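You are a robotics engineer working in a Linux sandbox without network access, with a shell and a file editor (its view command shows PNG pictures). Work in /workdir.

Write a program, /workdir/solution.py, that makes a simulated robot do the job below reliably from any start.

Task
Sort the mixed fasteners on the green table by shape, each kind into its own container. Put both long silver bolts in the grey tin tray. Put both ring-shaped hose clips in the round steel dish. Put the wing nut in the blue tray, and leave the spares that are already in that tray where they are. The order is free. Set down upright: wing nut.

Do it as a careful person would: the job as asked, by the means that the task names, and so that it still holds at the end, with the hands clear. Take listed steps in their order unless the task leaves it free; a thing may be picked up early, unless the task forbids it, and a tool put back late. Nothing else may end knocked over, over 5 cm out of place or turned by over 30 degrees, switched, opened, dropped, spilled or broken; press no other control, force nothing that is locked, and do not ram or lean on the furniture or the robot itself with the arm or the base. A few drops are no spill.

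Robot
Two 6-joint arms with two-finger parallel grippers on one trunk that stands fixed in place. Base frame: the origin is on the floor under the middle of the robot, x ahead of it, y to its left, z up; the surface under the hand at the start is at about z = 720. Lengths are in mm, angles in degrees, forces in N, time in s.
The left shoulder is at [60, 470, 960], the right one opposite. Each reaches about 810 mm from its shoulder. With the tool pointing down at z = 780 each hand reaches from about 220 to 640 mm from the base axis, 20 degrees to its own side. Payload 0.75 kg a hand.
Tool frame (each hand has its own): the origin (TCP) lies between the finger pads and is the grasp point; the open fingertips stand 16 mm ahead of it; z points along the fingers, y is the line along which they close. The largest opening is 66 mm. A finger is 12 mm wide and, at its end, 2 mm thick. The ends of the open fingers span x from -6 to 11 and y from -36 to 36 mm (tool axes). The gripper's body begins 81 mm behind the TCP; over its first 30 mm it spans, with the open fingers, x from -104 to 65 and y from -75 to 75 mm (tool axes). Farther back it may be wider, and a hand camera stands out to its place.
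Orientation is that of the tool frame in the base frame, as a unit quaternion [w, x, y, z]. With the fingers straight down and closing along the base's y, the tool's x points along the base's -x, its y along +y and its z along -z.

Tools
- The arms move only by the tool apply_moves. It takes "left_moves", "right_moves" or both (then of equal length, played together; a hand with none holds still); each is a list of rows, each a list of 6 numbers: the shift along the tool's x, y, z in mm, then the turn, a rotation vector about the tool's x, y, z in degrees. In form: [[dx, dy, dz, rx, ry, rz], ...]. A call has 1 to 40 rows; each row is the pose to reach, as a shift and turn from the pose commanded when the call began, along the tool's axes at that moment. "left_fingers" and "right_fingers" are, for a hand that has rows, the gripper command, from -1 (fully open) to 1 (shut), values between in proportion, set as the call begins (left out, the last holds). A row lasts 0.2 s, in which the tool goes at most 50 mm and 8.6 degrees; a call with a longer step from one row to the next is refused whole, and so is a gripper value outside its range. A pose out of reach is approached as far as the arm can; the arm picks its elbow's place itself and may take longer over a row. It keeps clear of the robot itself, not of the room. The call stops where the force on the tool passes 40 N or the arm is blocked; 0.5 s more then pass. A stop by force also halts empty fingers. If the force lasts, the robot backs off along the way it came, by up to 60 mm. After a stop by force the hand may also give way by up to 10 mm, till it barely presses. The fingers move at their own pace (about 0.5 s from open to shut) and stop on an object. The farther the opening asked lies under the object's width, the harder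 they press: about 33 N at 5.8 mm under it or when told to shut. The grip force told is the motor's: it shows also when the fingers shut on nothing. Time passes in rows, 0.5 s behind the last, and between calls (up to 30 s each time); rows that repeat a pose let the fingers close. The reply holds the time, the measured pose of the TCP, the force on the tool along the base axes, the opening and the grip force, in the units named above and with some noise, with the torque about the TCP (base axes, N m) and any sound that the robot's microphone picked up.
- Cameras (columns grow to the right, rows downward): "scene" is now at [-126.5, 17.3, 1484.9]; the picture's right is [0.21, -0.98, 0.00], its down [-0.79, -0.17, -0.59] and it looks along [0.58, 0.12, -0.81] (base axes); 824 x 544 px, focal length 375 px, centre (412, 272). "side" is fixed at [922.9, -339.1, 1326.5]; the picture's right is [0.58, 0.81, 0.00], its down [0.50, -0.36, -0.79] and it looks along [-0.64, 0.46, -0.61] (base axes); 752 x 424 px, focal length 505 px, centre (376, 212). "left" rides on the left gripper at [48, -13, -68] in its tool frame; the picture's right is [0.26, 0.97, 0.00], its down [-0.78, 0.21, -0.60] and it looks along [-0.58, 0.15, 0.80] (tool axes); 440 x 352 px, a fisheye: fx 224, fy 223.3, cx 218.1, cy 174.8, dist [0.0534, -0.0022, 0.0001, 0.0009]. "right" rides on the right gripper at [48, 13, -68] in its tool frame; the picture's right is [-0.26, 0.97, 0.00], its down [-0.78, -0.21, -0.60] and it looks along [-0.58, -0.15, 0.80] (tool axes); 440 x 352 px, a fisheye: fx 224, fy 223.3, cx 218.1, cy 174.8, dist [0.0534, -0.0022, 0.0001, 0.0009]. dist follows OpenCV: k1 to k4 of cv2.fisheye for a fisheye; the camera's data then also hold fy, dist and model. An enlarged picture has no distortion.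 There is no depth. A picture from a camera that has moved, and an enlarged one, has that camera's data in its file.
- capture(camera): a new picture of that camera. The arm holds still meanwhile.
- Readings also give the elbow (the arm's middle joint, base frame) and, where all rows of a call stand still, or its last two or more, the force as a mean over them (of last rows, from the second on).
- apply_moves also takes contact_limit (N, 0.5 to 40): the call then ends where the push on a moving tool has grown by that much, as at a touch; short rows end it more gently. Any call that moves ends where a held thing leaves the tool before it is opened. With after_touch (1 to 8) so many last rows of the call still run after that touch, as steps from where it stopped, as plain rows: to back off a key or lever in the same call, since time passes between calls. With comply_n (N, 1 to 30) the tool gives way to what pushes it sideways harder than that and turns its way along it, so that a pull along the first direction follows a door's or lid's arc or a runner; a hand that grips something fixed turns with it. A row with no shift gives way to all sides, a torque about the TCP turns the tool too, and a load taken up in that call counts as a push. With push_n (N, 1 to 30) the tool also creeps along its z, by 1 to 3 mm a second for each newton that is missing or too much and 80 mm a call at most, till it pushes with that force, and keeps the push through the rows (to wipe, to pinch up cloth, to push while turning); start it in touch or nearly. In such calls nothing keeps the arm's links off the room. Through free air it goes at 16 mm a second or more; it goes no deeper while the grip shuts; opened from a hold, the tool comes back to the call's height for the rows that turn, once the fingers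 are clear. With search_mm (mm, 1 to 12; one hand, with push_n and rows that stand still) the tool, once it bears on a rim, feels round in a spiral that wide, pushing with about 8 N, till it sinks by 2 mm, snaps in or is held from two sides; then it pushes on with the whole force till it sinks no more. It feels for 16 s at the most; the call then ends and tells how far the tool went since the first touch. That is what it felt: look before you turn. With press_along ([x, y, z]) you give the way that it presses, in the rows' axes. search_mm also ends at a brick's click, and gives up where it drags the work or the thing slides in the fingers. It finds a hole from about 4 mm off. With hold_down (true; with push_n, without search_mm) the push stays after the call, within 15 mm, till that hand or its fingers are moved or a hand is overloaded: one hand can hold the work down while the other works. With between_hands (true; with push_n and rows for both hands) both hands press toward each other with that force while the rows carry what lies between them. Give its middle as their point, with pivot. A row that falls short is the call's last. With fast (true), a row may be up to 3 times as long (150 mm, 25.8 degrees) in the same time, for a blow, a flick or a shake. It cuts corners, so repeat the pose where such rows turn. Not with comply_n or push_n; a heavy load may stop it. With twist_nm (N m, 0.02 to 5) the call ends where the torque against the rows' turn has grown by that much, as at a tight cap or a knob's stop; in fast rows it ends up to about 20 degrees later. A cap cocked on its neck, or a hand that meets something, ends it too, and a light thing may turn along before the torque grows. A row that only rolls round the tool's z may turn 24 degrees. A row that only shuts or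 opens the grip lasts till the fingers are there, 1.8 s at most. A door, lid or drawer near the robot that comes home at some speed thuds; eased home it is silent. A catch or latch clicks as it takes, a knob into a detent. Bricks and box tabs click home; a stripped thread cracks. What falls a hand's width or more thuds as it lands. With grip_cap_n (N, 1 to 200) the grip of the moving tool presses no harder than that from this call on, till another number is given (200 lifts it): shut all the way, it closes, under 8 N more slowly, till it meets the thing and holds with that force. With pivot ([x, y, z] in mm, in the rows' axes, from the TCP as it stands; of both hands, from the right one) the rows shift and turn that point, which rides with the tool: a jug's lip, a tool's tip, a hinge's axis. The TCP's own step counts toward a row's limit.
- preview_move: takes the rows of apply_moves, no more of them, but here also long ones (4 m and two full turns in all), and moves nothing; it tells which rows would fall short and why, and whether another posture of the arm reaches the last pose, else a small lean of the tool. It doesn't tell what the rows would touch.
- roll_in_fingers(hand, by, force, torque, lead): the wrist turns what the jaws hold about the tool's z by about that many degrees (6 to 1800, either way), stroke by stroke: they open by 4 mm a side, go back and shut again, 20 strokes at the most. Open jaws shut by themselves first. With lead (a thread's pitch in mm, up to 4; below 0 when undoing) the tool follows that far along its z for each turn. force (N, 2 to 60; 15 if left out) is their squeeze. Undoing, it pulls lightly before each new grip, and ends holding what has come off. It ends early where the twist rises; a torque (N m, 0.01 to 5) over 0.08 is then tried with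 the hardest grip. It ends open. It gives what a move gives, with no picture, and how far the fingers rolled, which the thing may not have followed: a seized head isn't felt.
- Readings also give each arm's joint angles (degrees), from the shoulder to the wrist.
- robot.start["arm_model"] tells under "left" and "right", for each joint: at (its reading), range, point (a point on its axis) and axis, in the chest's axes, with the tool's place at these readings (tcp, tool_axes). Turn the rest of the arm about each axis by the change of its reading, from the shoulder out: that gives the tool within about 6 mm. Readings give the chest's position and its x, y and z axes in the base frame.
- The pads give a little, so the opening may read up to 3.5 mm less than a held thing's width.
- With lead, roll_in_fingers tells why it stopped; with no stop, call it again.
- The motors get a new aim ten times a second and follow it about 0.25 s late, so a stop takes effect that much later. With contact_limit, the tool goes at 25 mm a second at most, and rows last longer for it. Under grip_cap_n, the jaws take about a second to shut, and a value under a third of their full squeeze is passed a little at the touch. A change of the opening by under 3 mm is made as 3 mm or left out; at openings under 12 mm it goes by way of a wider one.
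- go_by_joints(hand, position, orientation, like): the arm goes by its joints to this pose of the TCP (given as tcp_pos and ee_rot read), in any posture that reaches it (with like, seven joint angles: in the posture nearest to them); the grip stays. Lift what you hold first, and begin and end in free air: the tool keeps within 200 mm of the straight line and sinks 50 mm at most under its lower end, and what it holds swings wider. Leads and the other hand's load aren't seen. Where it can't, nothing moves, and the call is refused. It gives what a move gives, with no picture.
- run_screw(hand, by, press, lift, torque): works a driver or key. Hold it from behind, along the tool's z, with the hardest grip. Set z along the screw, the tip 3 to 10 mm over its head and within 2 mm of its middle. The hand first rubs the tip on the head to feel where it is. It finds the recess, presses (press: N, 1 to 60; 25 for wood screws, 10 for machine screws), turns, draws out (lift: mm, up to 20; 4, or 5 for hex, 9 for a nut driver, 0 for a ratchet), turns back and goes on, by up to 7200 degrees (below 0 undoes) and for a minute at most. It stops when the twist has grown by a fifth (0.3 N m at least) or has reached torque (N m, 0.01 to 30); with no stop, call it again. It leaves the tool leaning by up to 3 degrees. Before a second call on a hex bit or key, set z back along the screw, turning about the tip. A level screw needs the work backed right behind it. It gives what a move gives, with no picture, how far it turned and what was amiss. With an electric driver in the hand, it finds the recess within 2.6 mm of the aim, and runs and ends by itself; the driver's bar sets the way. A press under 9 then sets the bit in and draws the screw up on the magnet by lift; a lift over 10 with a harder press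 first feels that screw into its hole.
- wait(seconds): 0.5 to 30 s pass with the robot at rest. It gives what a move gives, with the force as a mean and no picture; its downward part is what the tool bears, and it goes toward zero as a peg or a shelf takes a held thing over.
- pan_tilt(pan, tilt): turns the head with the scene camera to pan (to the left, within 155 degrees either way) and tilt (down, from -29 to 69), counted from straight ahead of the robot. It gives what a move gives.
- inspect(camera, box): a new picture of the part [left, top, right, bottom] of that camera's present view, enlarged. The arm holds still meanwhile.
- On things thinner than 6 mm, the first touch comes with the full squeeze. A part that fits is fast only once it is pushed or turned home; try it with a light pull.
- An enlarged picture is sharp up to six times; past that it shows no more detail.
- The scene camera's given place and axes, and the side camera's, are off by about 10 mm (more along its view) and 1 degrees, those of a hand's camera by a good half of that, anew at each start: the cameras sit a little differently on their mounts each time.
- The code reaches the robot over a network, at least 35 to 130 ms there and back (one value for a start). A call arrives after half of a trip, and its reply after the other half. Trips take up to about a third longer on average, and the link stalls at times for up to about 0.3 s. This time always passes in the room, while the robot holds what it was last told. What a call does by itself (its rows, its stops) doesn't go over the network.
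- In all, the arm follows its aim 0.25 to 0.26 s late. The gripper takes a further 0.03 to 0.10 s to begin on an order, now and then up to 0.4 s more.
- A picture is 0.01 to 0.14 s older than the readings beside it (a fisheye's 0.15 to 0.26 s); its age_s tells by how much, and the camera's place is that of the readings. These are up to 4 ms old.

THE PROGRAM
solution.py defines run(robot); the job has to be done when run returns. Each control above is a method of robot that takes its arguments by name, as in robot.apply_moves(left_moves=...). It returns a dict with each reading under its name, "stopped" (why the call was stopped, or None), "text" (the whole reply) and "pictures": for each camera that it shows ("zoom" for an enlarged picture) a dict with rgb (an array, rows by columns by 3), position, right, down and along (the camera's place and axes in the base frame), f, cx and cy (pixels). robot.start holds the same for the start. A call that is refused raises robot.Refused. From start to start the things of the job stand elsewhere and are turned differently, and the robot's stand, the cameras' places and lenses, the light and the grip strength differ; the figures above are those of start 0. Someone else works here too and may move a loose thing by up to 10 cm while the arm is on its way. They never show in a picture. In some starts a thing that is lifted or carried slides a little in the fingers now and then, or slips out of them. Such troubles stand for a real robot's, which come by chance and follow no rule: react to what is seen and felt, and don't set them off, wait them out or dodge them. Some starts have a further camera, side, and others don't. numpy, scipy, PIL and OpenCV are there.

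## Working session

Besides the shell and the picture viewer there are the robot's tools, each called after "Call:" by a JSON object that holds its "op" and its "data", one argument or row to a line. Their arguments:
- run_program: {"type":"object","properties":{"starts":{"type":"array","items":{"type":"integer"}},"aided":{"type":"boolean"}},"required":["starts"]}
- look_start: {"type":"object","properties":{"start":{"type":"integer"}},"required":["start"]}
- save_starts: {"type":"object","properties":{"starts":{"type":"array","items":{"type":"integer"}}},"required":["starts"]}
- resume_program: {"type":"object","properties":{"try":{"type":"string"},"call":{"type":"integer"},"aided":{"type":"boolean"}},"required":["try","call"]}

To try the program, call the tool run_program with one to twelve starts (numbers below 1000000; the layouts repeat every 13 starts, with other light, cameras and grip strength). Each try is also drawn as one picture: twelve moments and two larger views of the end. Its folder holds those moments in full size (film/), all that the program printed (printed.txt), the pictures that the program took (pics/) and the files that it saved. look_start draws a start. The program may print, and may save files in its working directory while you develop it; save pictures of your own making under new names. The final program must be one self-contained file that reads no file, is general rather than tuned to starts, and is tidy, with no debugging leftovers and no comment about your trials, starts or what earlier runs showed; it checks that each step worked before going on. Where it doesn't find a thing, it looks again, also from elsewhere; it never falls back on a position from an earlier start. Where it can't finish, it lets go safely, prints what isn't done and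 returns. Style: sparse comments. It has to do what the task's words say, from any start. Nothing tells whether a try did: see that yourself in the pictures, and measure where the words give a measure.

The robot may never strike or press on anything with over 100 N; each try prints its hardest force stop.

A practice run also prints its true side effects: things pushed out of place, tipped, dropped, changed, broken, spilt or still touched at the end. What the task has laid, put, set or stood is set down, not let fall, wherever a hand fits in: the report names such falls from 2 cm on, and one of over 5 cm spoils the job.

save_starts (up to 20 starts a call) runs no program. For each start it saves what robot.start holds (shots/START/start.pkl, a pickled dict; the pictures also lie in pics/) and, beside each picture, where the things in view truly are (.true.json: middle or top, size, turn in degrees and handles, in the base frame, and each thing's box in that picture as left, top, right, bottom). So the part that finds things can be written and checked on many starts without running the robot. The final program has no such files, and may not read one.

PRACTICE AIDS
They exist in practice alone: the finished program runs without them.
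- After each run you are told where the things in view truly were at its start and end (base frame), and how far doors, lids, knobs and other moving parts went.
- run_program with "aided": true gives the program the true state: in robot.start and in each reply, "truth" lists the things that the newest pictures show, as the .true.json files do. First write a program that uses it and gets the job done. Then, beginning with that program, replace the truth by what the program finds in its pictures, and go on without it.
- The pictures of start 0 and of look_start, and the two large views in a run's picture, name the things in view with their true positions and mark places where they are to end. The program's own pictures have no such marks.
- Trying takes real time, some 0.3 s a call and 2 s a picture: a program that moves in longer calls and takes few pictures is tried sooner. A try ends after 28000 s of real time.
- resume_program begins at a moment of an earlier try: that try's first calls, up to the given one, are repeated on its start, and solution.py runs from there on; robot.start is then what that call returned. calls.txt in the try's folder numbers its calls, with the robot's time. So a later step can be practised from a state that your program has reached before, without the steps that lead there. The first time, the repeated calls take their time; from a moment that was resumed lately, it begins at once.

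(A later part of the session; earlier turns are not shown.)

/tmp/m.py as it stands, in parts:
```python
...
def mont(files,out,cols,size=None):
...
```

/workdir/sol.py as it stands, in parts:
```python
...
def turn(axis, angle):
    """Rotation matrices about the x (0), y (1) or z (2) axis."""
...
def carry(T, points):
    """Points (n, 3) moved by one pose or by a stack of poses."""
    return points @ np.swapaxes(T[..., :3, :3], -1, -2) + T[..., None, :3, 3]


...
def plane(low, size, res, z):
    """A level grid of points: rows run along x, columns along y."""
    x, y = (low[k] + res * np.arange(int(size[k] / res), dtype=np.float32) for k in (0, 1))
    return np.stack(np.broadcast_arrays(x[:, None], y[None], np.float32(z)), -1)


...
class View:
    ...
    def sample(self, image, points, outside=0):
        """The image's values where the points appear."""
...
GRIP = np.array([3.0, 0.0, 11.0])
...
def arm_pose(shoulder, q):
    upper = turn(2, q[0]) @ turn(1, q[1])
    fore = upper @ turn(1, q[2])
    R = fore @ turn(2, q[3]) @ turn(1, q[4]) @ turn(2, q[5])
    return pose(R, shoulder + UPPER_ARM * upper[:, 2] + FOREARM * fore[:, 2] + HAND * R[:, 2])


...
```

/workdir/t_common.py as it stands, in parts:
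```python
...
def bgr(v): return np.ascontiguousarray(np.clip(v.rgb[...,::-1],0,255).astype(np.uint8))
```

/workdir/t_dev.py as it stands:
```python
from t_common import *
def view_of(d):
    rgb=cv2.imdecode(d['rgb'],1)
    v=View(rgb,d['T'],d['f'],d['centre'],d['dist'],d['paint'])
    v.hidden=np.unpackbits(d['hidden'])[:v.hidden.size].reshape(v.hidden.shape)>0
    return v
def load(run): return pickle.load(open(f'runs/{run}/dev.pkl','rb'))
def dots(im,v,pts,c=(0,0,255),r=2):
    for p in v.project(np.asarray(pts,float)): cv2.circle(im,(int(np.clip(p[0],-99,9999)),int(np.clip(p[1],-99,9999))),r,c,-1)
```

Call:
{"op": "run_program", "data": {
  "starts": [8,9,10,11,12,5],
  "aided": true
}}

```text
start 8: the program ran to its end; ended at 255 s after 204 calls; force stops 0; side effects: none; picture: runs/017_start8/film.png
truly, at the start (base frame, mm): bolt middle [319.0, -143.0, 729.0], turned 82.0 degrees; tin scrap tray middle [429.0, -202.0, 731.0], turned -177.0 degrees; bolt middle [420.0, -15.0, 729.0], turned 180.0 degrees; hose clip middle [338.0, 75.0, 726.0], turned -149.0 degrees; steel parts dish middle [398.0, 229.0, 741.0], turned -108.0 degrees; hose clip middle [423.0, 41.0, 726.0], turned 91.0 degrees; wing nut middle [246.0, 25.0, 730.0], turned -30.0 degrees; blue spares tray middle [597.0, 52.0, 731.0], turned 94.0 degrees; yellow spare coil middle [569.0, 48.0, 733.0], turned 88.0 degrees; blue spare coil middle [573.0, -5.0, 733.0], turned 102.0 degrees; spare fibre washer middle [629.0, 45.0, 722.0], turned 87.0 degrees; spark plug middle [532.0, -118.0, 728.0], turned 160.0 degrees; black test probe middle [575.0, 335.0, 725.0], turned -180.0 degrees; clear glass fuse middle [515.0, -240.0, 723.0], turned 110.0 degrees; spare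 fibre washer middle [634.0, 0.0, 722.0], turned 99.0 degrees; blown glass fuse middle [545.0, -200.0, 723.0], turned 55.0 degrees
truly, at the end (base frame, mm): bolt middle [408.0, -200.0, 731.0], turned 79.0 degrees; tin scrap tray middle [423.0, -202.0, 731.0], turned -177.0 degrees; bolt middle [447.0, -201.0, 731.0], turned -131.0 degrees; hose clip middle [400.0, 209.0, 740.0], turned -137.0 degrees; steel parts dish middle [398.0, 229.0, 741.0], turned -108.0 degrees; hose clip middle [390.0, 252.0, 740.0], turned 73.0 degrees; wing nut middle [569.0, 105.0, 732.0], turned -170.0 degrees; blue spares tray middle [596.0, 55.0, 731.0], turned 94.0 degrees; pliers middle [532.0, -368.0, 728.0], turned 102.0 degrees; multimeter dial middle [568.0, 435.0, 751.0], turned to -0.0 degrees (shut -48.0, open 48.0); pink multimeter middle [565.0, 435.0, 738.0], turned 90.0 degrees; clear glass fuse middle [515.0, -240.0, 723.0], turned 110.0 degrees; black test probe middle [575.0, 335.0, 725.0], turned -180.0 degrees; red test probe middle [575.0, 540.0, 725.0], turned 180.0 degrees; solder reel middle [600.0, -280.0, 733.0], turned 120.0 degrees
truly, parts that move: multimeter dial turns from -48 (shut) to 48 (open) degrees: -0 at the start, -0 to -0 on the way, -0 at the end
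All parts are in their containers.

start 9: the program ran to its end; ended at 340 s after 269 calls; force stops 0; side effects: yellow coil was pushed out of place; picture: runs/017_start9/film.png
truly, at the start (base frame, mm): bolt middle [330.0, -25.0, 729.0], turned -177.0 degrees; tin scrap tray middle [388.0, -162.0, 731.0], turned -75.0 degrees; bolt middle [506.0, -51.0, 729.0], turned 95.0 degrees; hose clip middle [373.0, 123.0, 726.0], turned 0.0 degrees; steel parts dish middle [428.0, 287.0, 741.0], turned -1.0 degrees; hose clip middle [483.0, 127.0, 726.0], turned 130.0 degrees; wing nut middle [266.0, 157.0, 730.0], turned -11.0 degrees; blue spares tray middle [650.0, 173.0, 731.0], turned -77.0 degrees; spark plug middle [582.0, -68.0, 728.0], turned 160.0 degrees; clear glass fuse middle [565.0, -190.0, 723.0], turned 110.0 degrees; spare fibre washer middle [602.0, 224.0, 722.0], turned -90.0 degrees; blown glass fuse middle [595.0, -150.0, 723.0], turned 55.0 degrees; black test probe middle [625.0, 385.0, 725.0], turned -180.0 degrees; multimeter dial middle [618.0, 485.0, 751.0], turned to -0.0 degrees (shut -48.0, open 48.0); blue spare coil middle [665.0, 233.0, 733.0], turned -70.0 degrees; copper wire reel middle [653.0, -47.0, 744.0], turned 100.0 degrees
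truly, at the end (base frame, mm): bolt middle [378.0, -140.0, 731.0], turned -142.0 degrees; tin scrap tray middle [388.0, -162.0, 731.0], turned -75.0 degrees; bolt middle [401.0, -181.0, 731.0], turned 68.0 degrees; hose clip middle [407.0, 284.0, 740.0], turned 31.0 degrees; steel parts dish middle [428.0, 287.0, 741.0], turned -1.0 degrees; hose clip middle [457.0, 292.0, 740.0], turned 104.0 degrees; wing nut middle [629.0, 220.0, 732.0], turned -140.0 degrees; blue spares tray middle [647.0, 176.0, 731.0], turned -77.0 degrees; pliers middle [582.0, -318.0, 728.0], turned 102.0 degrees; multimeter dial middle [618.0, 485.0, 751.0], turned to -0.0 degrees (shut -48.0, open 48.0); pink multimeter middle [615.0, 485.0, 738.0], turned 90.0 degrees
truly, parts that move: multimeter dial turns from -48 (shut) to 48 (open) degrees: -0 at the start, -0 to -0 on the way, -0 at the end
 stopped in row 5 (right hand): the held thing left the tool
the place is not free
All parts are in their containers.

start 10: the program ran to its end; ended at 278 s after 221 calls; force stops 0; side effects: none; picture: runs/017_start10/film.png
truly, at the start (base frame, mm): bolt middle [229.0, -95.0, 729.0], turned 70.0 degrees; tin scrap tray middle [355.0, -216.0, 731.0], turned -125.0 degrees; bolt middle [433.0, -75.0, 729.0], turned -77.0 degrees; hose clip middle [383.0, 167.0, 726.0], turned -105.0 degrees; steel parts dish middle [378.0, 296.0, 741.0], turned 77.0 degrees; hose clip middle [290.0, 39.0, 726.0], turned -173.0 degrees; wing nut middle [259.0, 123.0, 730.0], turned -13.0 degrees; blue spares tray middle [628.0, 78.0, 731.0], turned -139.0 degrees; spare fibre washer middle [406.0, 26.0, 720.0], turned 20.0 degrees; spark plug middle [532.0, -118.0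, 728.0], turned 160.0 degrees; clear glass fuse middle [515.0, -240.0, 723.0], turned 110.0 degrees; blown glass fuse middle [545.0, -200.0, 723.0], turned 55.0 degrees; copper wire reel middle [603.0, -97.0, 744.0], turned 100.0 degrees; black test probe middle [575.0, 335.0, 725.0], turned -180.0 degrees; spare fibre washer middle [614.0, 107.0, 722.0], turned -146.0 degrees; insulating tape middle [595.0, -215.0, 729.0], turned 90.0 degrees
truly, at the end (base frame, mm): bolt middle [366.0, -200.0, 731.0], turned 22.0 degrees; tin scrap tray middle [355.0, -218.0, 731.0], turned -124.0 degrees; bolt middle [344.0, -234.0, 731.0], turned 169.0 degrees; hose clip middle [345.0, 294.0, 740.0], turned 2.0 degrees; steel parts dish middle [378.0, 296.0, 741.0], turned 77.0 degrees; hose clip middle [400.0, 294.0, 740.0], turned -155.0 degrees; wing nut middle [584.0, 62.0, 732.0], turned 113.0 degrees; blue spares tray middle [628.0, 78.0, 731.0], turned -139.0 degrees; multimeter dial middle [568.0, 435.0, 751.0], turned to -0.0 degrees (shut -48.0, open 48.0); pliers middle [532.0, -368.0, 728.0], turned 102.0 degrees; pink multimeter middle [565.0, 435.0, 738.0], turned 90.0 degrees; clear glass fuse middle [515.0, -240.0, 723.0], turned 110.0 degrees; red test probe middle [575.0, 540.0, 725.0], turned 180.0 degrees; black test probe middle [575.0, 335.0, 725.0], turned -180.0 degrees; solder reel middle [600.0, -280.0, 733.0], turned 120.0 degrees; top left parts cabinet drawer middle [524.0, 811.0, 968.0], slid to 0.0 (shut 0.0, open 125.0)
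truly, parts that move: multimeter dial turns from -48 (shut) to 48 (open) degrees: -0 at the start, -0 to -0 on the way, -0 at the end; top left parts cabinet drawer slides from 0 (shut) to 125 (open) mm: 0 at the start, 0 to 0 on the way, 0 at the end
the hose clip is not between the fingers
All parts are in their containers.

start 11: the program ran to its end; ended at 261 s after 199 calls; force stops 0; side effects: none; picture: runs/017_start11/film.png
truly, at the start (base frame, mm): bolt middle [271.0, -87.0, 729.0], turned -179.0 degrees; tin scrap tray middle [433.0, -146.0, 731.0], turned 40.0 degrees; bolt middle [454.0, 44.0, 729.0], turned 15.0 degrees; hose clip middle [293.0, 91.0, 726.0], turned 153.0 degrees; steel parts dish middle [448.0, 303.0, 741.0], turned -171.0 degrees; hose clip middle [428.0, 100.0, 726.0], turned 96.0 degrees; wing nut middle [395.0, 191.0, 730.0], turned -29.0 degrees; blue spares tray middle [662.0, 150.0, 731.0], turned 176.0 degrees; spark plug middle [582.0, -68.0, 728.0], turned 160.0 degrees; black test probe middle [625.0, 385.0, 725.0], turned -180.0 degrees; multimeter dial middle [618.0, 485.0, 751.0], turned to -0.0 degrees (shut -48.0, open 48.0); clear glass fuse middle [565.0, -190.0, 723.0], turned 110.0 degrees; blown glass fuse middle [595.0, -150.0, 723.0], turned 55.0 degrees; pink multimeter middle [615.0, 485.0, 738.0], turned 90.0 degrees; copper wire reel middle [653.0, -47.0, 744.0], turned 100.0 degrees; insulating tape middle [645.0, -165.0, 729.0], turned 90.0 degrees
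truly, at the end (base frame, mm): bolt middle [409.0, -163.0, 731.0], turned 157.0 degrees; tin scrap tray middle [433.0, -146.0, 731.0], turned 40.0 degrees; bolt middle [441.0, -136.0, 731.0], turned 9.0 degrees; hose clip middle [472.0, 300.0, 740.0], turned -145.0 degrees; steel parts dish middle [448.0, 303.0, 741.0], turned -172.0 degrees; hose clip middle [420.0, 298.0, 740.0], turned 171.0 degrees; wing nut middle [617.0, 162.0, 732.0], turned -32.0 degrees; blue spares tray middle [662.0, 151.0, 731.0], turned 176.0 degrees; multimeter dial middle [618.0, 485.0, 751.0], turned to -0.0 degrees (shut -48.0, open 48.0); pink multimeter middle [615.0, 485.0, 738.0], turned 90.0 degrees; pliers middle [582.0, -318.0, 728.0], turned 102.0 degrees; black test probe middle [625.0, 385.0, 725.0], turned -180.0 degrees
truly, parts that move: multimeter dial turns from -48 (shut) to 48 (open) degrees: -0 at the start, -0 to -0 on the way, -0 at the end
All parts are in their containers.

start 12: the program ran to its end; ended at 256 s after 203 calls; force stops 0; side effects: none; picture: runs/017_start12/film.png
truly, at the start (base frame, mm): bolt middle [322.0, -114.0, 729.0], turned -87.0 degrees; tin scrap tray middle [426.0, -183.0, 731.0], turned 101.0 degrees; bolt middle [400.0, -81.0, 729.0], turned -172.0 degrees; hose clip middle [293.0, 122.0, 726.0], turned -32.0 degrees; steel parts dish middle [382.0, 288.0, 741.0], turned -133.0 degrees; hose clip middle [376.0, 120.0, 726.0], turned 180.0 degrees; wing nut middle [420.0, 143.0, 730.0], turned -90.0 degrees; blue spares tray middle [651.0, 121.0, 731.0], turned 9.0 degrees; clear glass fuse middle [565.0, -190.0, 723.0], turned 110.0 degrees; spark plug middle [582.0, -68.0, 728.0], turned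 160.0 degrees; blown glass fuse middle [595.0, -150.0, 723.0], turned 55.0 degrees; blue spare coil middle [591.0, 140.0, 733.0], turned 17.0 degrees; insulating tape middle [645.0, -165.0, 729.0], turned 90.0 degrees; copper wire reel middle [653.0, -47.0, 744.0], turned 100.0 degrees; solder reel middle [650.0, -230.0, 733.0], turned 120.0 degrees; yellow spare coil middle [644.0, 150.0, 733.0], turned 4.0 degrees
truly, at the end (base frame, mm): bolt middle [430.0, -210.0, 731.0], turned -142.0 degrees; tin scrap tray middle [425.0, -182.0, 731.0], turned 101.0 degrees; bolt middle [419.0, -165.0, 731.0], turned -131.0 degrees; hose clip middle [359.0, 283.0, 740.0], turned 42.0 degrees; steel parts dish middle [382.0, 288.0, 741.0], turned -133.0 degrees; hose clip middle [412.0, 292.0, 740.0], turned -67.0 degrees; wing nut middle [607.0, 106.0, 732.0], turned -14.0 degrees; blue spares tray middle [651.0, 124.0, 731.0], turned 8.0 degrees; multimeter dial middle [618.0, 485.0, 751.0], turned to -0.0 degrees (shut -48.0, open 48.0); pink multimeter middle [615.0, 485.0, 738.0], turned 90.0 degrees; pliers middle [582.0, -318.0, 728.0], turned 102.0 degrees; black test probe middle [625.0, 385.0, 725.0], turned -180.0 degrees
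truly, parts that move: multimeter dial turns from -48 (shut) to 48 (open) degrees: -0 at the start, -0 to -0 on the way, -0 at the end
the bolt has been moved
All parts are in their containers.

start 5: the program ran to its end; ended at 342 s after 271 calls; force stops 0; side effects: none; picture: runs/017_start5/film.png
truly, at the start (base frame, mm): bolt middle [219.0, -11.0, 729.0], turned 92.0 degrees; tin scrap tray middle [339.0, -226.0, 731.0], turned 138.0 degrees; bolt middle [439.0, -32.0, 729.0], turned -32.0 degrees; hose clip middle [318.0, 101.0, 726.0], turned -93.0 degrees; steel parts dish middle [385.0, 259.0, 741.0], turned -6.0 degrees; hose clip middle [409.0, 132.0, 726.0], turned -104.0 degrees; wing nut middle [341.0, -38.0, 730.0], turned 34.0 degrees; blue spares tray middle [580.0, 72.0, 732.0], turned -120.0 degrees; spare fibre washer middle [558.0, 95.0, 724.0], turned -127.0 degrees; black test probe middle [575.0, 335.0, 725.0], turned -180.0 degrees; yellow spare coil middle [605.0, 59.0, 734.0], turned -126.0 degrees; blue spare coil middle [633.0, 106.0, 734.0], turned -112.0 degrees; spark plug middle [532.0, -118.0, 728.0], turned 160.0 degrees; multimeter dial middle [568.0, 435.0, 751.0], turned to -0.0 degrees (shut -48.0, open 48.0); clear glass fuse middle [515.0, -240.0, 723.0], turned 110.0 degrees; pink multimeter middle [565.0, 435.0, 738.0], turned 90.0 degrees
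truly, at the end (base frame, mm): bolt middle [324.0, -210.0, 731.0], turned 82.0 degrees; tin scrap tray middle [338.0, -224.0, 731.0], turned 138.0 degrees; bolt middle [353.0, -239.0, 731.0], turned 40.0 degrees; hose clip middle [378.0, 286.0, 740.0], turned -138.0 degrees; steel parts dish middle [385.0, 259.0, 741.0], turned -6.0 degrees; hose clip middle [390.0, 234.0, 740.0], turned -115.0 degrees; wing nut middle [554.0, 31.0, 732.0], turned 131.0 degrees; blue spares tray middle [579.0, 72.0, 731.0], turned -120.0 degrees; pliers middle [532.0, -368.0, 728.0], turned 102.0 degrees; multimeter dial middle [568.0, 435.0, 751.0], turned to -0.0 degrees (shut -48.0, open 48.0); pink multimeter middle [565.0, 435.0, 738.0], turned 90.0 degrees; clear glass fuse middle [515.0, -240.0, 723.0], turned 110.0 degrees; red test probe middle [575.0, 540.0, 725.0], turned 180.0 degrees; black test probe middle [575.0, 335.0, 725.0], turned -180.0 degrees; solder reel middle [600.0, -280.0, 733.0], turned 120.0 degrees; blown glass fuse middle [545.0, -200.0, 723.0], turned 55.0 degrees
truly, parts that move: multimeter dial turns from -48 (shut) to 48 (open) degrees: -0 at the start, -0 to -0 on the way, -0 at the end; top left parts cabinet drawer slides from 0 (shut) to 125 (open) mm: 0 at the start, 0 to 0 on the way, 0 at the end; second left parts cabinet drawer slides from 0 (shut) to 125 (open) mm: 0 at the start, 0 to 0 on the way, 0 at the end
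the hose clip is not between the fingers
the place is not free
All parts are in their containers.
```

```bash
cd /workdir && grep -v fingers runs/017_start9/dev.txt | cut -c1-200 | sed -n '/plan wing/,$p' | head -60; cat > t_tops.py <<'E'
from t_dev import *
# t_tops.py run x y half [indices]: crops of the surveys
run=sys.argv[1]; c=np.array([float(a) for a in sys.argv[2:4]]); h=float(sys.argv[4])
T=[e for e in load(run) if e[0]=='top']; idx=[int(a) for a in sys.argv[5:]] or range(len(T))
ims=[]
for i in idx:
    v=view_of(T[i][1]); g=plane(c-h,(2*h,2*h),2*h/330,5)
    ims.append(np.clip(v.sample(v.rgb,g),0,255).astype(np.uint8)[::-1,::-1,::-1])
mont(ims,'v/tops.png',4)
E
python3 t_tops.py 017_start9 650 173 130
```

```text
 plan wing nut left 51 [284. 154.   8. -12. -20.   0.] [649. 218.  10. 110. -20.   0.] lift 54.0
   look 191 z62 err [-0.2  4.9  5.6] dfix [ 3.   2.6  6.7  1.6 -0.5 -0.6] w30.8
   look 193 z28 err [-1.6  0.6 -1.2] dfix NOREG w30.8
   look 197 z8 err [-0.4  0.6  0.2] dfix NOREG w31.3
   look 201 z63 err [-3.9  7.2 -8.3] dfix [-2.  -5.2 -6.7 -2.7  0.9 -1.2] w11.7
   look 204 z28 err [-0.6  0.8 -5.7] dfix [ 4.   0.5 -0.   1.5  2.4  0.6] w11.7
   touch True z18.6
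   look 213 z26 err [-0.4 -1.2 -0. ] dfix NOREG w11.7
   touch True z2.9
>> the place is not free; looking again
survey 233 t294 [('wing', ([283., 160.]), 0.24)] in [('bolt', ([ 414., -183.]), 0.32), ('bolt', ([ 400., -136.]), 0.31), ('hose', ([423., 282.]), 0.44)] [([ 406., -164.]), ([447., 284.]), ([669., 170.
 plan wing nut left 46 [283. 160.   8. -12. -20.   0.] [ 649.  218.   10. -140.  -20.    0.] lift 54.0
   look 236 z62 err [-4.1  6.3  4. ] dfix [-2.1  5.4  5.5  1.4 -3.3  0.7] w30.8
   look 238 z28 err [-1.   0.7  0.2] dfix NOREG w30.8
   look 242 z8 err [ 0.2  0.5 -0.6] dfix NOREG w30.9
   look 247 z62 err [ 0.5 -0.5 -8.2] dfix [-1.8  2.5 -8.  -1.3  0.4  1.7] w11.7
   look 250 z27 err [-0.8  2.6  2.5] dfix [ 1.9  0.3  0.4 -0.6  0.8  0.5] w11.7
   touch True z9.6
survey 269 t339 [] in [('bolt', ([ 414., -183.]), 0.34), ('bolt', ([ 397., -140.]), 0.29), ('hose', ([423., 282.]), 0.42), ('hose', ([465., 284.]), 0.28), ('wing', ([646., 216.]), 0.18)] [([ 406., -16
 searched [] in [('bolt', ([ 414., -183.]), 0.34), ('bolt', ([ 397., -140.]), 0.29), ('hose', ([423., 282.]), 0.42), ('hose', ([465., 284.]), 0.28), ('wing', ([646., 216.]), 0.18)]
>> All parts are in their containers.
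real 434
```

View /workdir/v/tops.png

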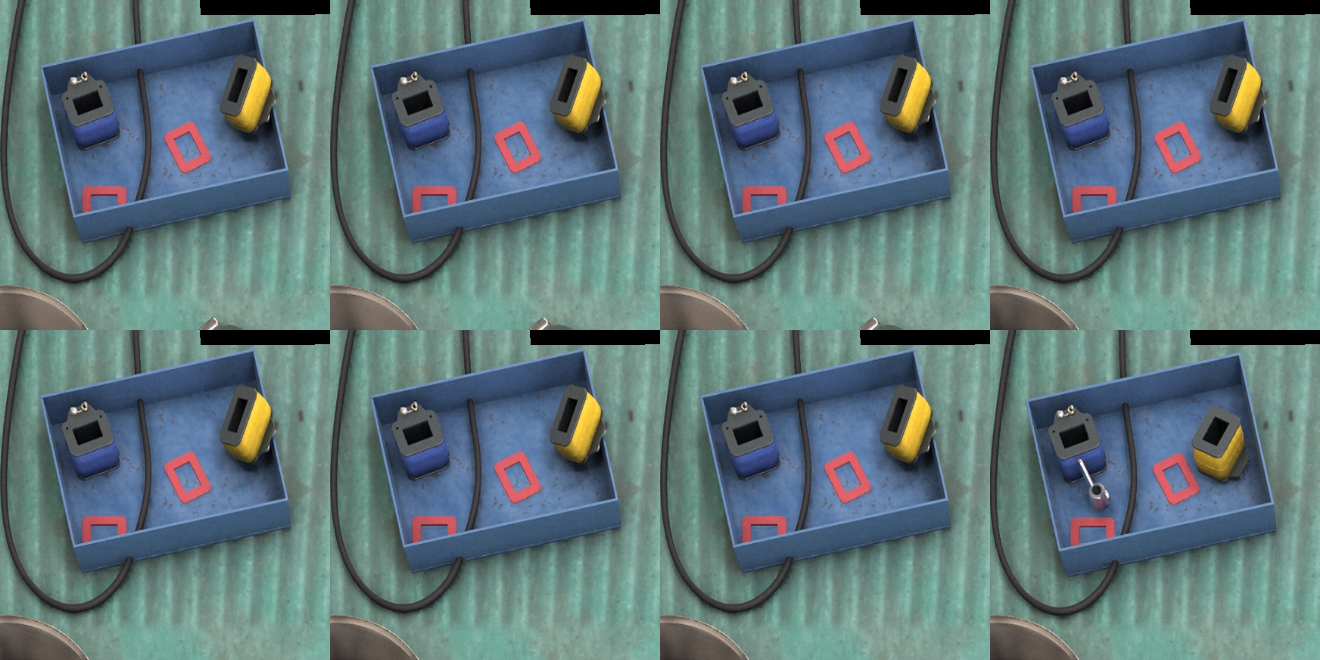

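```bash
cd /workdir && cat > /tmp/m1.py <<'E'
import sys; sys.path.insert(0,'/workdir')
from t_dev import *
for run in ['012_start4','010_start5','010_start7']:
    L=load(run); M=[e for e in L if e[0] in('move','look')]
    k=0
    while k<len(M):
        seq=[]
        while k<len(M) and M[k][0]=='move' and len(M[k][4])==1:
            sh=np.array([60,470*(1 if M[k][1]=='left' else -1),240.])
            c0=arm_pose(sh,M[k][3]); c1=arm_pose(sh,M[k][4][0])
            if np.linalg.norm(c1[:2,3]-c0[:2,3])>0.05: break
            r0=carry(arm_pose(sh,M[k][2]),GRIP[None])[0]; r1=carry(arm_pose(sh,M[k][5]),GRIP[None])[0]
            az=np.degrees(np.arctan2(*(r0-sh)[1::-1]))
            seq.append((c1[2,3]-c0[2,3],(r1-r0)@turn(2,az),M[k][5]-M[k][2],np.array(M[k][9])@turn(2,az))); k+=1
        if len(seq)>2:
            print(run,k,'reach %.0f'%np.linalg.norm((r0-sh)[:2]))
            for s in seq: print('   dc %.1f'%s[0],'d',s[1],'dq',np.array2string(s[2],precision=2),'F',s[3].round())
        k+=1
E
python3 /tmp/m1.py | head -90
```

```text
012_start4 25 reach 361
   dc -3.0 d [-0.7 -0.  -2.6] dq [-0.01  0.33  0.16 -0.02 -0.49 -0.12] F [4. 1. 5.]
   dc -3.0 d [-0.5 -0.3 -2.8] dq [-0.03  0.43  0.03 -0.07 -0.34  0.04] F [4. 1. 6.]
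   dc -3.0 d [-0.5  0.  -2.1] dq [-0.12  0.31  0.04  0.36 -0.28 -0.41] F [-8.  2. 10.]
   dc -3.0 d [ 0.3  0.1 -0.2] dq [ 0.01  0.07 -0.07  0.    0.01  0.01] F [-10.   2.  17.]
   dc 2.9 d [ 0.2 -0.1 -0. ] dq [ 0.02 -0.04  0.08 -0.13 -0.18  0.13] F [-3.  1. 11.]
012_start4 51 reach 403
   dc -3.0 d [ 0.4  0.  -3.1] dq [ 0.02  0.57 -0.28 -0.06 -0.13  0.07] F [-12.   0.   6.]
   dc -3.0 d [ 0.1 -0.3 -3. ] dq [-0.04  0.46 -0.08 -0.01 -0.38 -0.03] F [-11.   0.   6.]
   dc -3.0 d [ 1.4 -0.2 -0.1] dq [-0.02  0.07 -0.12 -0.04 -0.21  0.02] F [-8.  0. 11.]
   dc -3.0 d [ 2.2 -0.2 -0.6] dq [-0.05  0.1  -0.02  0.07 -0.64  0.01] F [-12.   1.  18.]
   dc 4.3 d [ 0.5 -0.1  0. ] dq [-0.01  0.06 -0.13  0.    0.07 -0.01] F [-7.  1.  8.]
012_start4 77 reach 325
   dc -3.0 d [-0.5  0.1 -3.2] dq [ 0.    0.55  0.01  0.03 -0.45 -0.01] F [4. 0. 6.]
   dc -3.0 d [-0.4  0.2 -3.2] dq [ 0.04  0.52  0.08 -0.03 -0.6   0.07] F [ 1. -1. 10.]
   dc -3.0 d [ 0.2  0.1 -0.1] dq [ 0.01  0.04 -0.04  0.    0.01  0.01] F [-2.  1. 16.]
   dc -3.0 d [ 0.2  0.1 -0. ] dq [ 0.03 -0.02  0.05 -0.06 -0.13 -0.01] F [-5.  1. 22.]
   dc 4.9 d [ 0.  -0.1  0. ] dq [-0.02  0.   -0.01 -0.    0.   -0.02] F [ 2. -1.  9.]
012_start4 104 reach 697
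   dc -3.0 d [ 0.1  0.6 -2.2] dq [ 0.01  0.26 -0.06  0.18 -0.3  -0.09] F [-5. -1.  6.]
   dc -3.0 d [-0.7 -0.1 -2.7] dq [ 0.05  0.22  0.07 -0.52 -0.16  0.58] F [-9. -1.  5.]
   dc -3.0 d [-0.5  0.7 -2.9] dq [ 0.03  0.3  -0.07  0.17 -0.12 -0.19] F [-20.  -1.   9.]
   dc -3.0 d [1.3 0.3 0. ] dq [-0.02  0.18 -0.24  0.2  -0.29 -0.26] F [-16.  -0.   8.]
   dc -3.0 d [0.9 0.1 0. ] dq [ 0.03  0.12 -0.13 -0.29 -0.25  0.32] F [-25.  -1.  12.]
   dc 5.4 d [ 0.1  0.1 -0. ] dq [ 0.02  0.03 -0.07 -0.08  0.07  0.19] F [2. 0. 5.]
010_start5 25 reach 415
   dc -3.0 d [ 0.8  0.4 -1.6] dq [ 0.09  0.26 -0.08 -0.12 -0.32  0.18] F [-11.  -0.   6.]
   dc -3.0 d [-0.2 -0.1 -3.4] dq [-0.02  0.45  0.03 -0.01 -0.48 -0.  ] F [-12.   0.   6.]
   dc -3.0 d [ 1.   0.  -2.1] dq [-0.01  0.36 -0.15  0.04 -0.32 -0.04] F [-6. -1.  6.]
   dc -3.0 d [ 0.1 -0.3 -1.5] dq [-0.06  0.17  0.07  0.04 -0.35 -0.08] F [-10.  -0.   9.]
   dc -3.0 d [ 1.3  0.1 -0.3] dq [ 0.02  0.04  0.   -0.02 -0.41 -0.1 ] F [-10.  -1.  13.]
   dc 4.1 d [0.2 0.  0. ] dq [ 0.    0.03 -0.06  0.    0.03  0.  ] F [-11.  -1.   8.]
010_start5 49 reach 377
   dc -3.0 d [ 0.4  0.1 -3.1] dq [-0.03  0.46  0.01  0.15 -0.6  -0.15] F [-12.  -1.   6.]
   dc -3.0 d [ 0.4 -0.  -3.3] dq [-0.    0.55 -0.1  -0.   -0.45  0.  ] F [-11.  -1.   6.]
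   dc -3.0 d [ 0.5  0.4 -1.5] dq [ 0.07  0.19  0.07 -0.05 -0.49  0.12] F [-11.  -1.   9.]
   dc -3.0 d [ 1.2  0.1 -0.6] dq [ 0.03  0.14 -0.1  -0.05 -0.26  0.08] F [-15.  -1.  15.]
   dc 2.9 d [ 0.8 -0.  -0.9] dq [ 0.07  0.19 -0.12 -0.22 -0.17  0.24] F [-9. -1.  7.]
010_start5 72 reach 372
   dc -3.0 d [-1.1  0.3 -3.9] dq [ 0.05  0.64 -0.1   0.   -0.18  0.05] F [-3. -1.  6.]
   dc -3.0 d [-0.1 -0.1 -1.5] dq [-0.01  0.23 -0.   -0.01 -0.23 -0.1 ] F [-7.  0.  8.]
   dc -3.0 d [ 0.9 -0.3 -0.1] dq [-0.04 -0.04  0.11 -0.03 -0.43 -0.01] F [-7.  0. 13.]
   dc 3.4 d [ 0.1  0.  -0. ] dq [ 0.    0.02 -0.03  0.    0.02  0.  ] F [-5. -0.  8.]
010_start5 102 reach 645
   dc -3.0 d [ 0.6  0.1 -1.4] dq [ 0.03  0.21 -0.1  -0.11 -0.26  0.09] F [-19.  -1.   7.]
   dc -3.0 d [ 0.2  0.1 -3. ] dq [ 0.01  0.4  -0.2  -0.   -0.2   0.01] F [-17.   1.   6.]
   dc -3.0 d [ 0.4 -0.1 -2.3] dq [-0.02  0.28 -0.05  0.07 -0.35 -0.03] F [-28.  -1.   8.]
   dc -3.0 d [ 1.7 -0.2  0. ] dq [ 0.03  0.04  0.08 -0.19 -0.67  0.03] F [-12.   0.   8.]
   dc 2.7 d [ 0.1  0.1 -0.1] dq [ 0.01  0.03 -0.04 -0.    0.01  0.01] F [-11.  -1.   6.]
010_start7 21 reach 468
   dc -3.0 d [-0.4  0.1 -3.8] dq [-0.    0.49 -0.05  0.04 -0.33 -0.03] F [4. 0. 5.]
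   dc -3.0 d [-0.3  0.1 -2.8] dq [ 0.02  0.32  0.05  0.   -0.37  0.02] F [ 3. -0.  5.]
   dc -3.0 d [ 0.7 -0.2 -0.6] dq [-0.04 -0.01  0.18  0.03 -0.53 -0.06] F [ 4. -1.  9.]
   dc -3.0 d [ 0.4 -0.  -0.1] dq [ 0.01  0.02 -0.01 -0.04 -0.12  0.04] F [ 2. -1. 14.]
   dc 4.5 d [ 0.1 -0.   0.1] dq [-0.    0.01 -0.04 -0.    0.03 -0.  ] F [ 0. -0.  7.]
010_start7 45 reach 346
   dc -3.0 d [-0.2 -0.5 -2.9] dq [-0.08  0.46  0.03 -0.06 -0.5  -0.01] F [-4.  1.  6.]
   dc -3.0 d [ 0.1  0.1 -2.6] dq [ 0.02  0.44 -0.03 -0.05 -0.4   0.3 ] F [-3. -0.  6.]
   dc -3.0 d [ 0.2  0.1 -0.2] dq [ 0.    0.01  0.05  0.   -0.17 -0.11] F [-4.  1. 12.]
   dc -3.0 d [ 0.2  0.1 -0.2] dq [ 0.01  0.05 -0.05 -0.   -0.01  0.01] F [-7. -0. 22.]
   dc 5.0 d [-0.   0.   0.1] dq [ 0.   -0.02  0.    0.    0.02 -0.  ] F [-7.  1. 12.]
010_start7 68 reach 461
   dc -3.0 d [ 0.5  0.1 -2.3] dq [ 0.01  0.42 -0.28  0.01 -0.03  0.07] F [-16.  -0.   6.]
   dc -3.0 d [ 0.9  0.1 -1.6] dq [ 0.01  0.27 -0.15 -0.01 -0.24 -0.05] F [-15.  -0.   8.]
   dc -3.0 d [ 1.  -0.3 -0.4] dq [-0.02  0.02  0.07 -0.04 -0.43  0.01] F [-17.   0.  12.]
   dc 3.0 d [0.3 0.  0.1] dq [ 0.    0.03 -0.08 -0.    0.06  0.07] F [-10.  -1.   6.]
010_start7 92 reach 293
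   dc -3.0 d [-0.4  0.2 -3.4] dq [ 0.03  0.56  0.07 -0.04 -0.62  0.21] F [-6. -1.  6.]
   dc -3.0 d [ 0.4  0.1 -2.3] dq [ 0.01  0.45 -0.11 -0.04 -0.34  0.05] F [-6.  0.  6.]
   dc -3.0 d [-0.1 -0.  -0.7] dq [ 0.    0.11  0.02 -0.03 -0.13 -0.08] F [-9.  1. 14.]
   dc -3.0 d [ 0.3  0.1 -0.2] dq [ 0.1   0.06 -0.04 -0.2  -0.03 -0.08] F [-13.  -0.  23.]
   dc 4.8 d [0.1 0.  0.1] dq [ 0.08 -0.01 -0.   -0.17  0.    0.1 ] F [-5.  1. 12.]
010_start7 115 reach 665
   dc -3.0 d [ 0.2 -0.  -0.5] dq [ 0.02 -0.02  0.18 -0.14 -0.3   0.01] F [-24.  -1.   9.]
   dc -3.0 d [ 1.5  0.1 -0.1] dq [ 0.01  0.15 -0.17 -0.07 -0.34 -0.04] F [-19.  -0.  10.]
   dc -3.0 d [ 0.7 -0.   0.1] dq [-0.06 -0.    0.04  0.2  -0.27 -0.11] F [-17.  -1.  10.]
   dc 5.0 d [ 0.1 -0.1  0. ] dq [ 0.03  0.03 -0.05 -0.17  0.01  0.13] F [-28.  -1.   8.]
```

```bash
cd /workdir && grep -v fingers runs/017_start5/dev.txt | cut -c1-170 | grep -B12 -A14 'not free'; grep -v fingers runs/017_start5/dev.txt | cut -c1-170 | grep -B5 -A2 'not between';  grep -v fingers runs/017_start10/dev.txt | cut -c1-170 | grep -B5 -A2 'not between'; cat > t_looks.py <<'E'
from t_dev import *
import re
# t_looks.py run:call ... : the hand pictures of those calls
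ims=[]
for a in sys.argv[1:]:
    run,calls=a.split(':')
    nums=[int(l.split()[1]) for l in open(f'runs/{run}/dev.txt') if l.startswith('   look')]
    looks=[e for e in load(run) if e[0]=='look']
    for c in calls.split(','):
        e=looks[nums.index(int(c))]; v=view_of(e[2]); im=bgr(v)
        if e[5] is not None: dots(im,v,e[5][None])
        ims.append(cv2.resize(im,None,fx=.8,fy=.8,interpolation=cv2.INTER_AREA))
mont(ims,'v/looks.png',4)
E
python3 t_looks.py 017_start9:201,204,247,250
```

```text
   look 120 z26 err [ 1.4 -0.3  1.4] dfix NOREG w8.7
   touch True z7.8
survey 138 t177 [('wing', ([326., -52.]), 0.24)] in [('bolt', ([ 328., -252.]), 0.31), ('hose', ([380., 215.]), 0.38), ('hose', ([366., 266.]), 0.31)] [([ 319., -236.]), 
 plan wing nut left 22 [ 326.  -52.    8. -146.   18.    0.] [535.  39.  10. -40.  18.   0.] lift 36.0
   look 141 z62 err [ 3.8 -3.8  3.7] dfix [-5.6  2.7  0.7 -0.4 -0.6  0.7] w31.0
   look 143 z28 err [ 1.9 -1.6 -3.2] dfix [-0.4 -0.2 -0.5 -0.1  0.1  0. ] w31.0
   look 147 z8 err [-0.2 -0.  -1. ] dfix [-0.1 -0.3  0.3 -0.  -0.1 -0.1] w31.0
   look 151 z44 err [ 2.3 -2.5 -2.7] dfix [ 1.4 -5.1 -0.4  0.6  0.5 -1.1] w11.9
   look 154 z27 err [ 0.7 -0.4 -6.3] dfix [ 2.7 -1.6 -1.1  1.7  0.3  1.7] w11.9
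   touch True z18.2
   look 163 z25 err [-0.1 -6.   4.1] dfix [-3.8  6.9  1.5 -2.2 -0.9 -0.6] w11.9
   touch True z8.0
>> the place is not free; looking again
survey 181 t231 [('wing', ([324., -51.]), 0.23)] in [('bolt', ([ 328., -252.]), 0.31), ('hose', ([378., 215.]), 0.37), ('hose', ([366., 266.]), 0.36)] [([ 319., -236.]), 
 plan wing nut left 28 [ 324.  -51.    9. -134.   29.    0.] [539.  18.  11. -50.  29.   0.] lift 36.0
   look 184 z62 err [ 0.7 -0.4 -1.7] dfix [-0.7  1.3 -1.3 -0.1 -0.4  0.2] w30.7
   look 186 z29 err [0.4 2.4 0.8] dfix [-0.1  0.  -0.   0.1  0.  -0.1] w30.7
   look 190 z9 err [-0.1  0.3  0.4] dfix [ 0.3 -0.7  0.  -0.3  0.   0. ] w30.7
   look 194 z45 err [ 2.9 -4.8 -1.1] dfix [ 0.3 -5.3  0.8  1.   0.4 -1. ] w11.9
   look 197 z28 err [ 0.2  1.2 -0.8] dfix [ 0.8  0.1 -0.7 -0.2  0.4 -0.1] w11.9
   touch True z10.2
survey 215 t274 [] in [('bolt', ([ 329., -252.]), 0.3), ('hose', ([378., 215.]), 0.37), ('hose', ([366., 266.]), 0.36), ('wing', ([539.,  14.]), 0.06)] [([ 319., -236.]),
   look 218 z130 err [-8.  -7.7 -7.2] dfix [-0.9 -6.1  1.1 -0.3 -0.2  1. ] w65.5
   look 221 z130 err [ -7.1  -0.7 -29.2] dfix [-0.2  0.6 -0.4  0.  -0.1 -0.3] w65.5
   look 224 z130 err [-3.4 -0.3 -5.5] dfix [ 0.4 -0.8  2.7  0.3  0.6  0.1] w65.5
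   look 227 z130 err [ -3.9   0.1 -28.6] dfix [ 1.6  2.9 -3.2 -0.5 -0.5 -0.2] w65.5
   look 230 z130 err [ -7.2   2.8 -20.5] dfix [-3.5  0.9 -0.3  0.9 -0.3 -0.1] w65.5
```

View /workdir/v/looks.png

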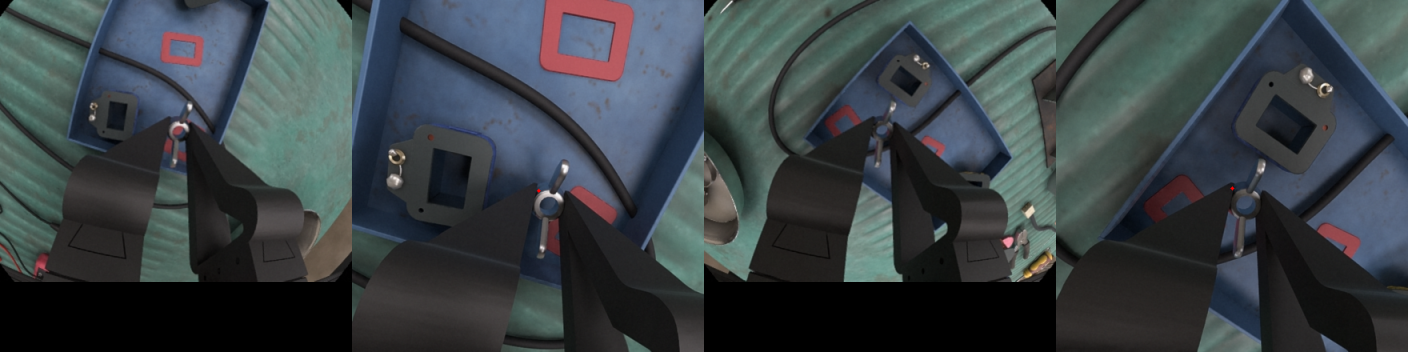

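```bash
cd /workdir && for s in 5 10; do grep -v '   fingers' runs/017_start$s/dev.txt | cut -c1-190 | grep -B5 -A1 'not between'; done; grep -v '   fingers' runs/017_start5/dev.txt | cut -c1-120 | tail -18; cat > /tmp/m2.py <<'E'
import sys; sys.path.insert(0,'/workdir')
from t_dev import *
R=[]
for run in ['012_start4','010_start2','010_start3','010_start4','010_start5','010_start6','010_start7','013_start27','014_start28','014_start31','014_start35','015_start33']:
    for e in load(run):
        if e[0]=='move':
            sh=np.array([60,470*(1 if e[1]=='left' else -1),240.]); r=np.linalg.norm((arm_pose(sh,e[5])[:3,3]-sh)[:2])
            R.append((run,e[1],r,(e[5]-e[2])[1],(e[5]-e[4][-1])[1],len(e[4])))
for lo in range(250,750,100):
    for nm,sel in (('down',lambda d:d>0.25),('up',lambda d:d<-0.25)):
        x=np.array([r[4] for r in R if lo<=r[2]<lo+100 and sel(r[3])])
        if len(x): print(lo,nm,len(x),np.array2string(np.percentile(x,[0,5,25,50,75,95,100]),precision=2))
E
python3 /tmp/m2.py
```

```text
cal [(([-11.2, -14.7,   1.3,  -0.1,  -1. ,  -5. ]), ([ 4.4, -0.5,  5. ])), (([-18.4, -12.2,  -0. ,   1.8,   0.3,   0.8]), ([ 3. ,  4. , -5.8]))]
survey 24 t20 [('bolt', ([426., -48.]), 0.12), ('hose', ([401., 115.]), 0.24), ('hose', ([310.,  87.]), 0.22), ('wing', ([326., -52.]), 0.24)] in [] [([ 320., -239.]), ([376., 244.]), ([568.
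 plan hose clip left 8 [401. 115.   7. -43.   0.   0.] [392. 221.  21. -40.   0.   0.] lift 54.0
   look 27 z62 err [ 0.7 -2.1 -0.4] dfix [-1.2 -2.9  0.3  0.2 -0.1 -0.2] w62.1
   look 29 z27 err [ 0.7  0.4 -0.1] dfix [-0.  -0.5 -0.2 -0.   0.2 -0. ] w62.1
>> the hose clip is not between the fingers; looking again
survey 37 t46 [('bolt', ([426., -48.]), 0.12), ('hose', ([310.,  87.]), 0.2), ('hose', ([432., 147.]), 0.2), ('wing', ([326., -52.]), 0.24)] in [] [([ 320., -239.]), ([376., 244.]), ([568., 
   touch True z7.2
survey 92 t114 [('hose', ([377., 160.]), 0.09), ('wing', ([249., 118.]), 0.25)] in [('bolt', ([ 323., -239.]), 0.27), ('hose', ([390., 283.]), 0.35)] [([ 345., -222.]), ([369., 290.]), ([618
 plan hose clip left 27 [ 374.  161.    7. -101.    0.    0.] [335. 287.  21.  -0.   0.   0.] lift 54.0
   look 95 z62 err [ 1.5 -0.5 -0.6] dfix [-1.3 -0.3  0.9 -0.2 -0.4  0.1] w66.0
   look 97 z27 err [-0.7  0.7  0.9] dfix [ 0.2 -0.2 -0.6 -0.1  0.1 -0.1] w66.0
>> the hose clip is not between the fingers; looking again
survey 105 t133 [('hose', ([311., 200.]), 0.2), ('wing', ([249., 118.]), 0.24)] in [('bolt', ([ 324., -240.]), 0.29), ('hose', ([390., 283.]), 0.35)] [([ 345., -222.]), ([369., 290.]), ([618
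   look 221 z130 err [ -7.1  -0.7 -29.2] dfix [-0.2  0.6 -0.4  0.  -0.1 -0.3] w65.5
   look 224 z130 err [-3.4 -0.3 -5.5] dfix [ 0.4 -0.8  2.7  0.3  0.6  0.1] w65.5
   look 227 z130 err [ -3.9   0.1 -28.6] dfix [ 1.6  2.9 -3.2 -0.5 -0.5 -0.2] w65.5
   look 230 z130 err [ -7.2   2.8 -20.5] dfix [-3.5  0.9 -0.3  0.9 -0.3 -0.1] w65.5
   look 233 z130 err [ -0.5  -3.5 -18.1] dfix [ 5.8  4.7 -2.1 -0.5  1.6  0. ] w65.5
   look 237 z130 err [-10.    3.4  -4.1] dfix [ 0.7  5.9  2.3 -0.7 -0.   0.7] w65.8
 searched [('bolt', ([206., -22.]), 0.16)] in [('bolt', ([ 329., -252.]), 0.3), ('hose', ([378., 215.]), 0.37), ('hose',
 plan bolt right 27 [206. -22.   9.  93.   0.  22.] [ 301. -220.    9.   80.    0.    0.] lift 34.0
   look 241 z62 err [ 0.3 -1.6  0.7] dfix [ 3.2  1.   0.5  1.  -0.1 -0.7] w26.7
   look 243 z29 err [-0.   0.1 -0.6] dfix [ 0.7 -0.2  0.5 -0.1  0.  -0.2] w26.7
   look 247 z9 err [ 0.8 -0.8  2.5] dfix NOREG w26.1
   look 251 z44 err [-4.4  6.8  3.4] dfix [-6.8 -1.5  0.7 -1.  -0.4  0.7] w8.4
   look 254 z26 err [ 1.  -0.3  2.1] dfix NOREG w8.4
   touch True z10.9
survey 271 t342 [] in [('bolt', ([ 302., -218.]), 0.26), ('bolt', ([ 329., -254.]), 0.16), ('hose', ([381., 215.]), 0.38
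 searched [] in [('bolt', ([ 302., -218.]), 0.26), ('bolt', ([ 329., -254.]), 0.16), ('hose', ([381., 215.]), 0.38), ('h
>> All parts are in their containers.
real 472
250 down 25 [-0.17 -0.07  0.    0.2   0.28  0.32  0.53]
250 up 15 [1.37 1.39 1.69 1.94 2.06 2.21 2.23]
350 down 91 [-0.19 -0.11  0.09  0.2   0.27  0.43  0.5 ]
350 up 55 [0.33 1.86 2.14 2.26 2.37 2.59 2.85]
450 down 285 [-0.54 -0.05  0.15  0.29  0.41  0.55  0.97]
450 up 157 [-0.17  1.79  2.39  2.59  2.81  3.1   3.77]
550 down 73 [-4.94  0.07  0.36  0.48  0.62  0.8   1.04]
550 up 27 [0.38 1.4  2.58 2.89 3.03 3.48 4.08]
650 down 34 [-0.24 -0.1   0.17  0.4   0.57  1.05  1.39]
650 up 12 [2.02 2.47 2.86 3.07 3.18 3.45 3.65]
```

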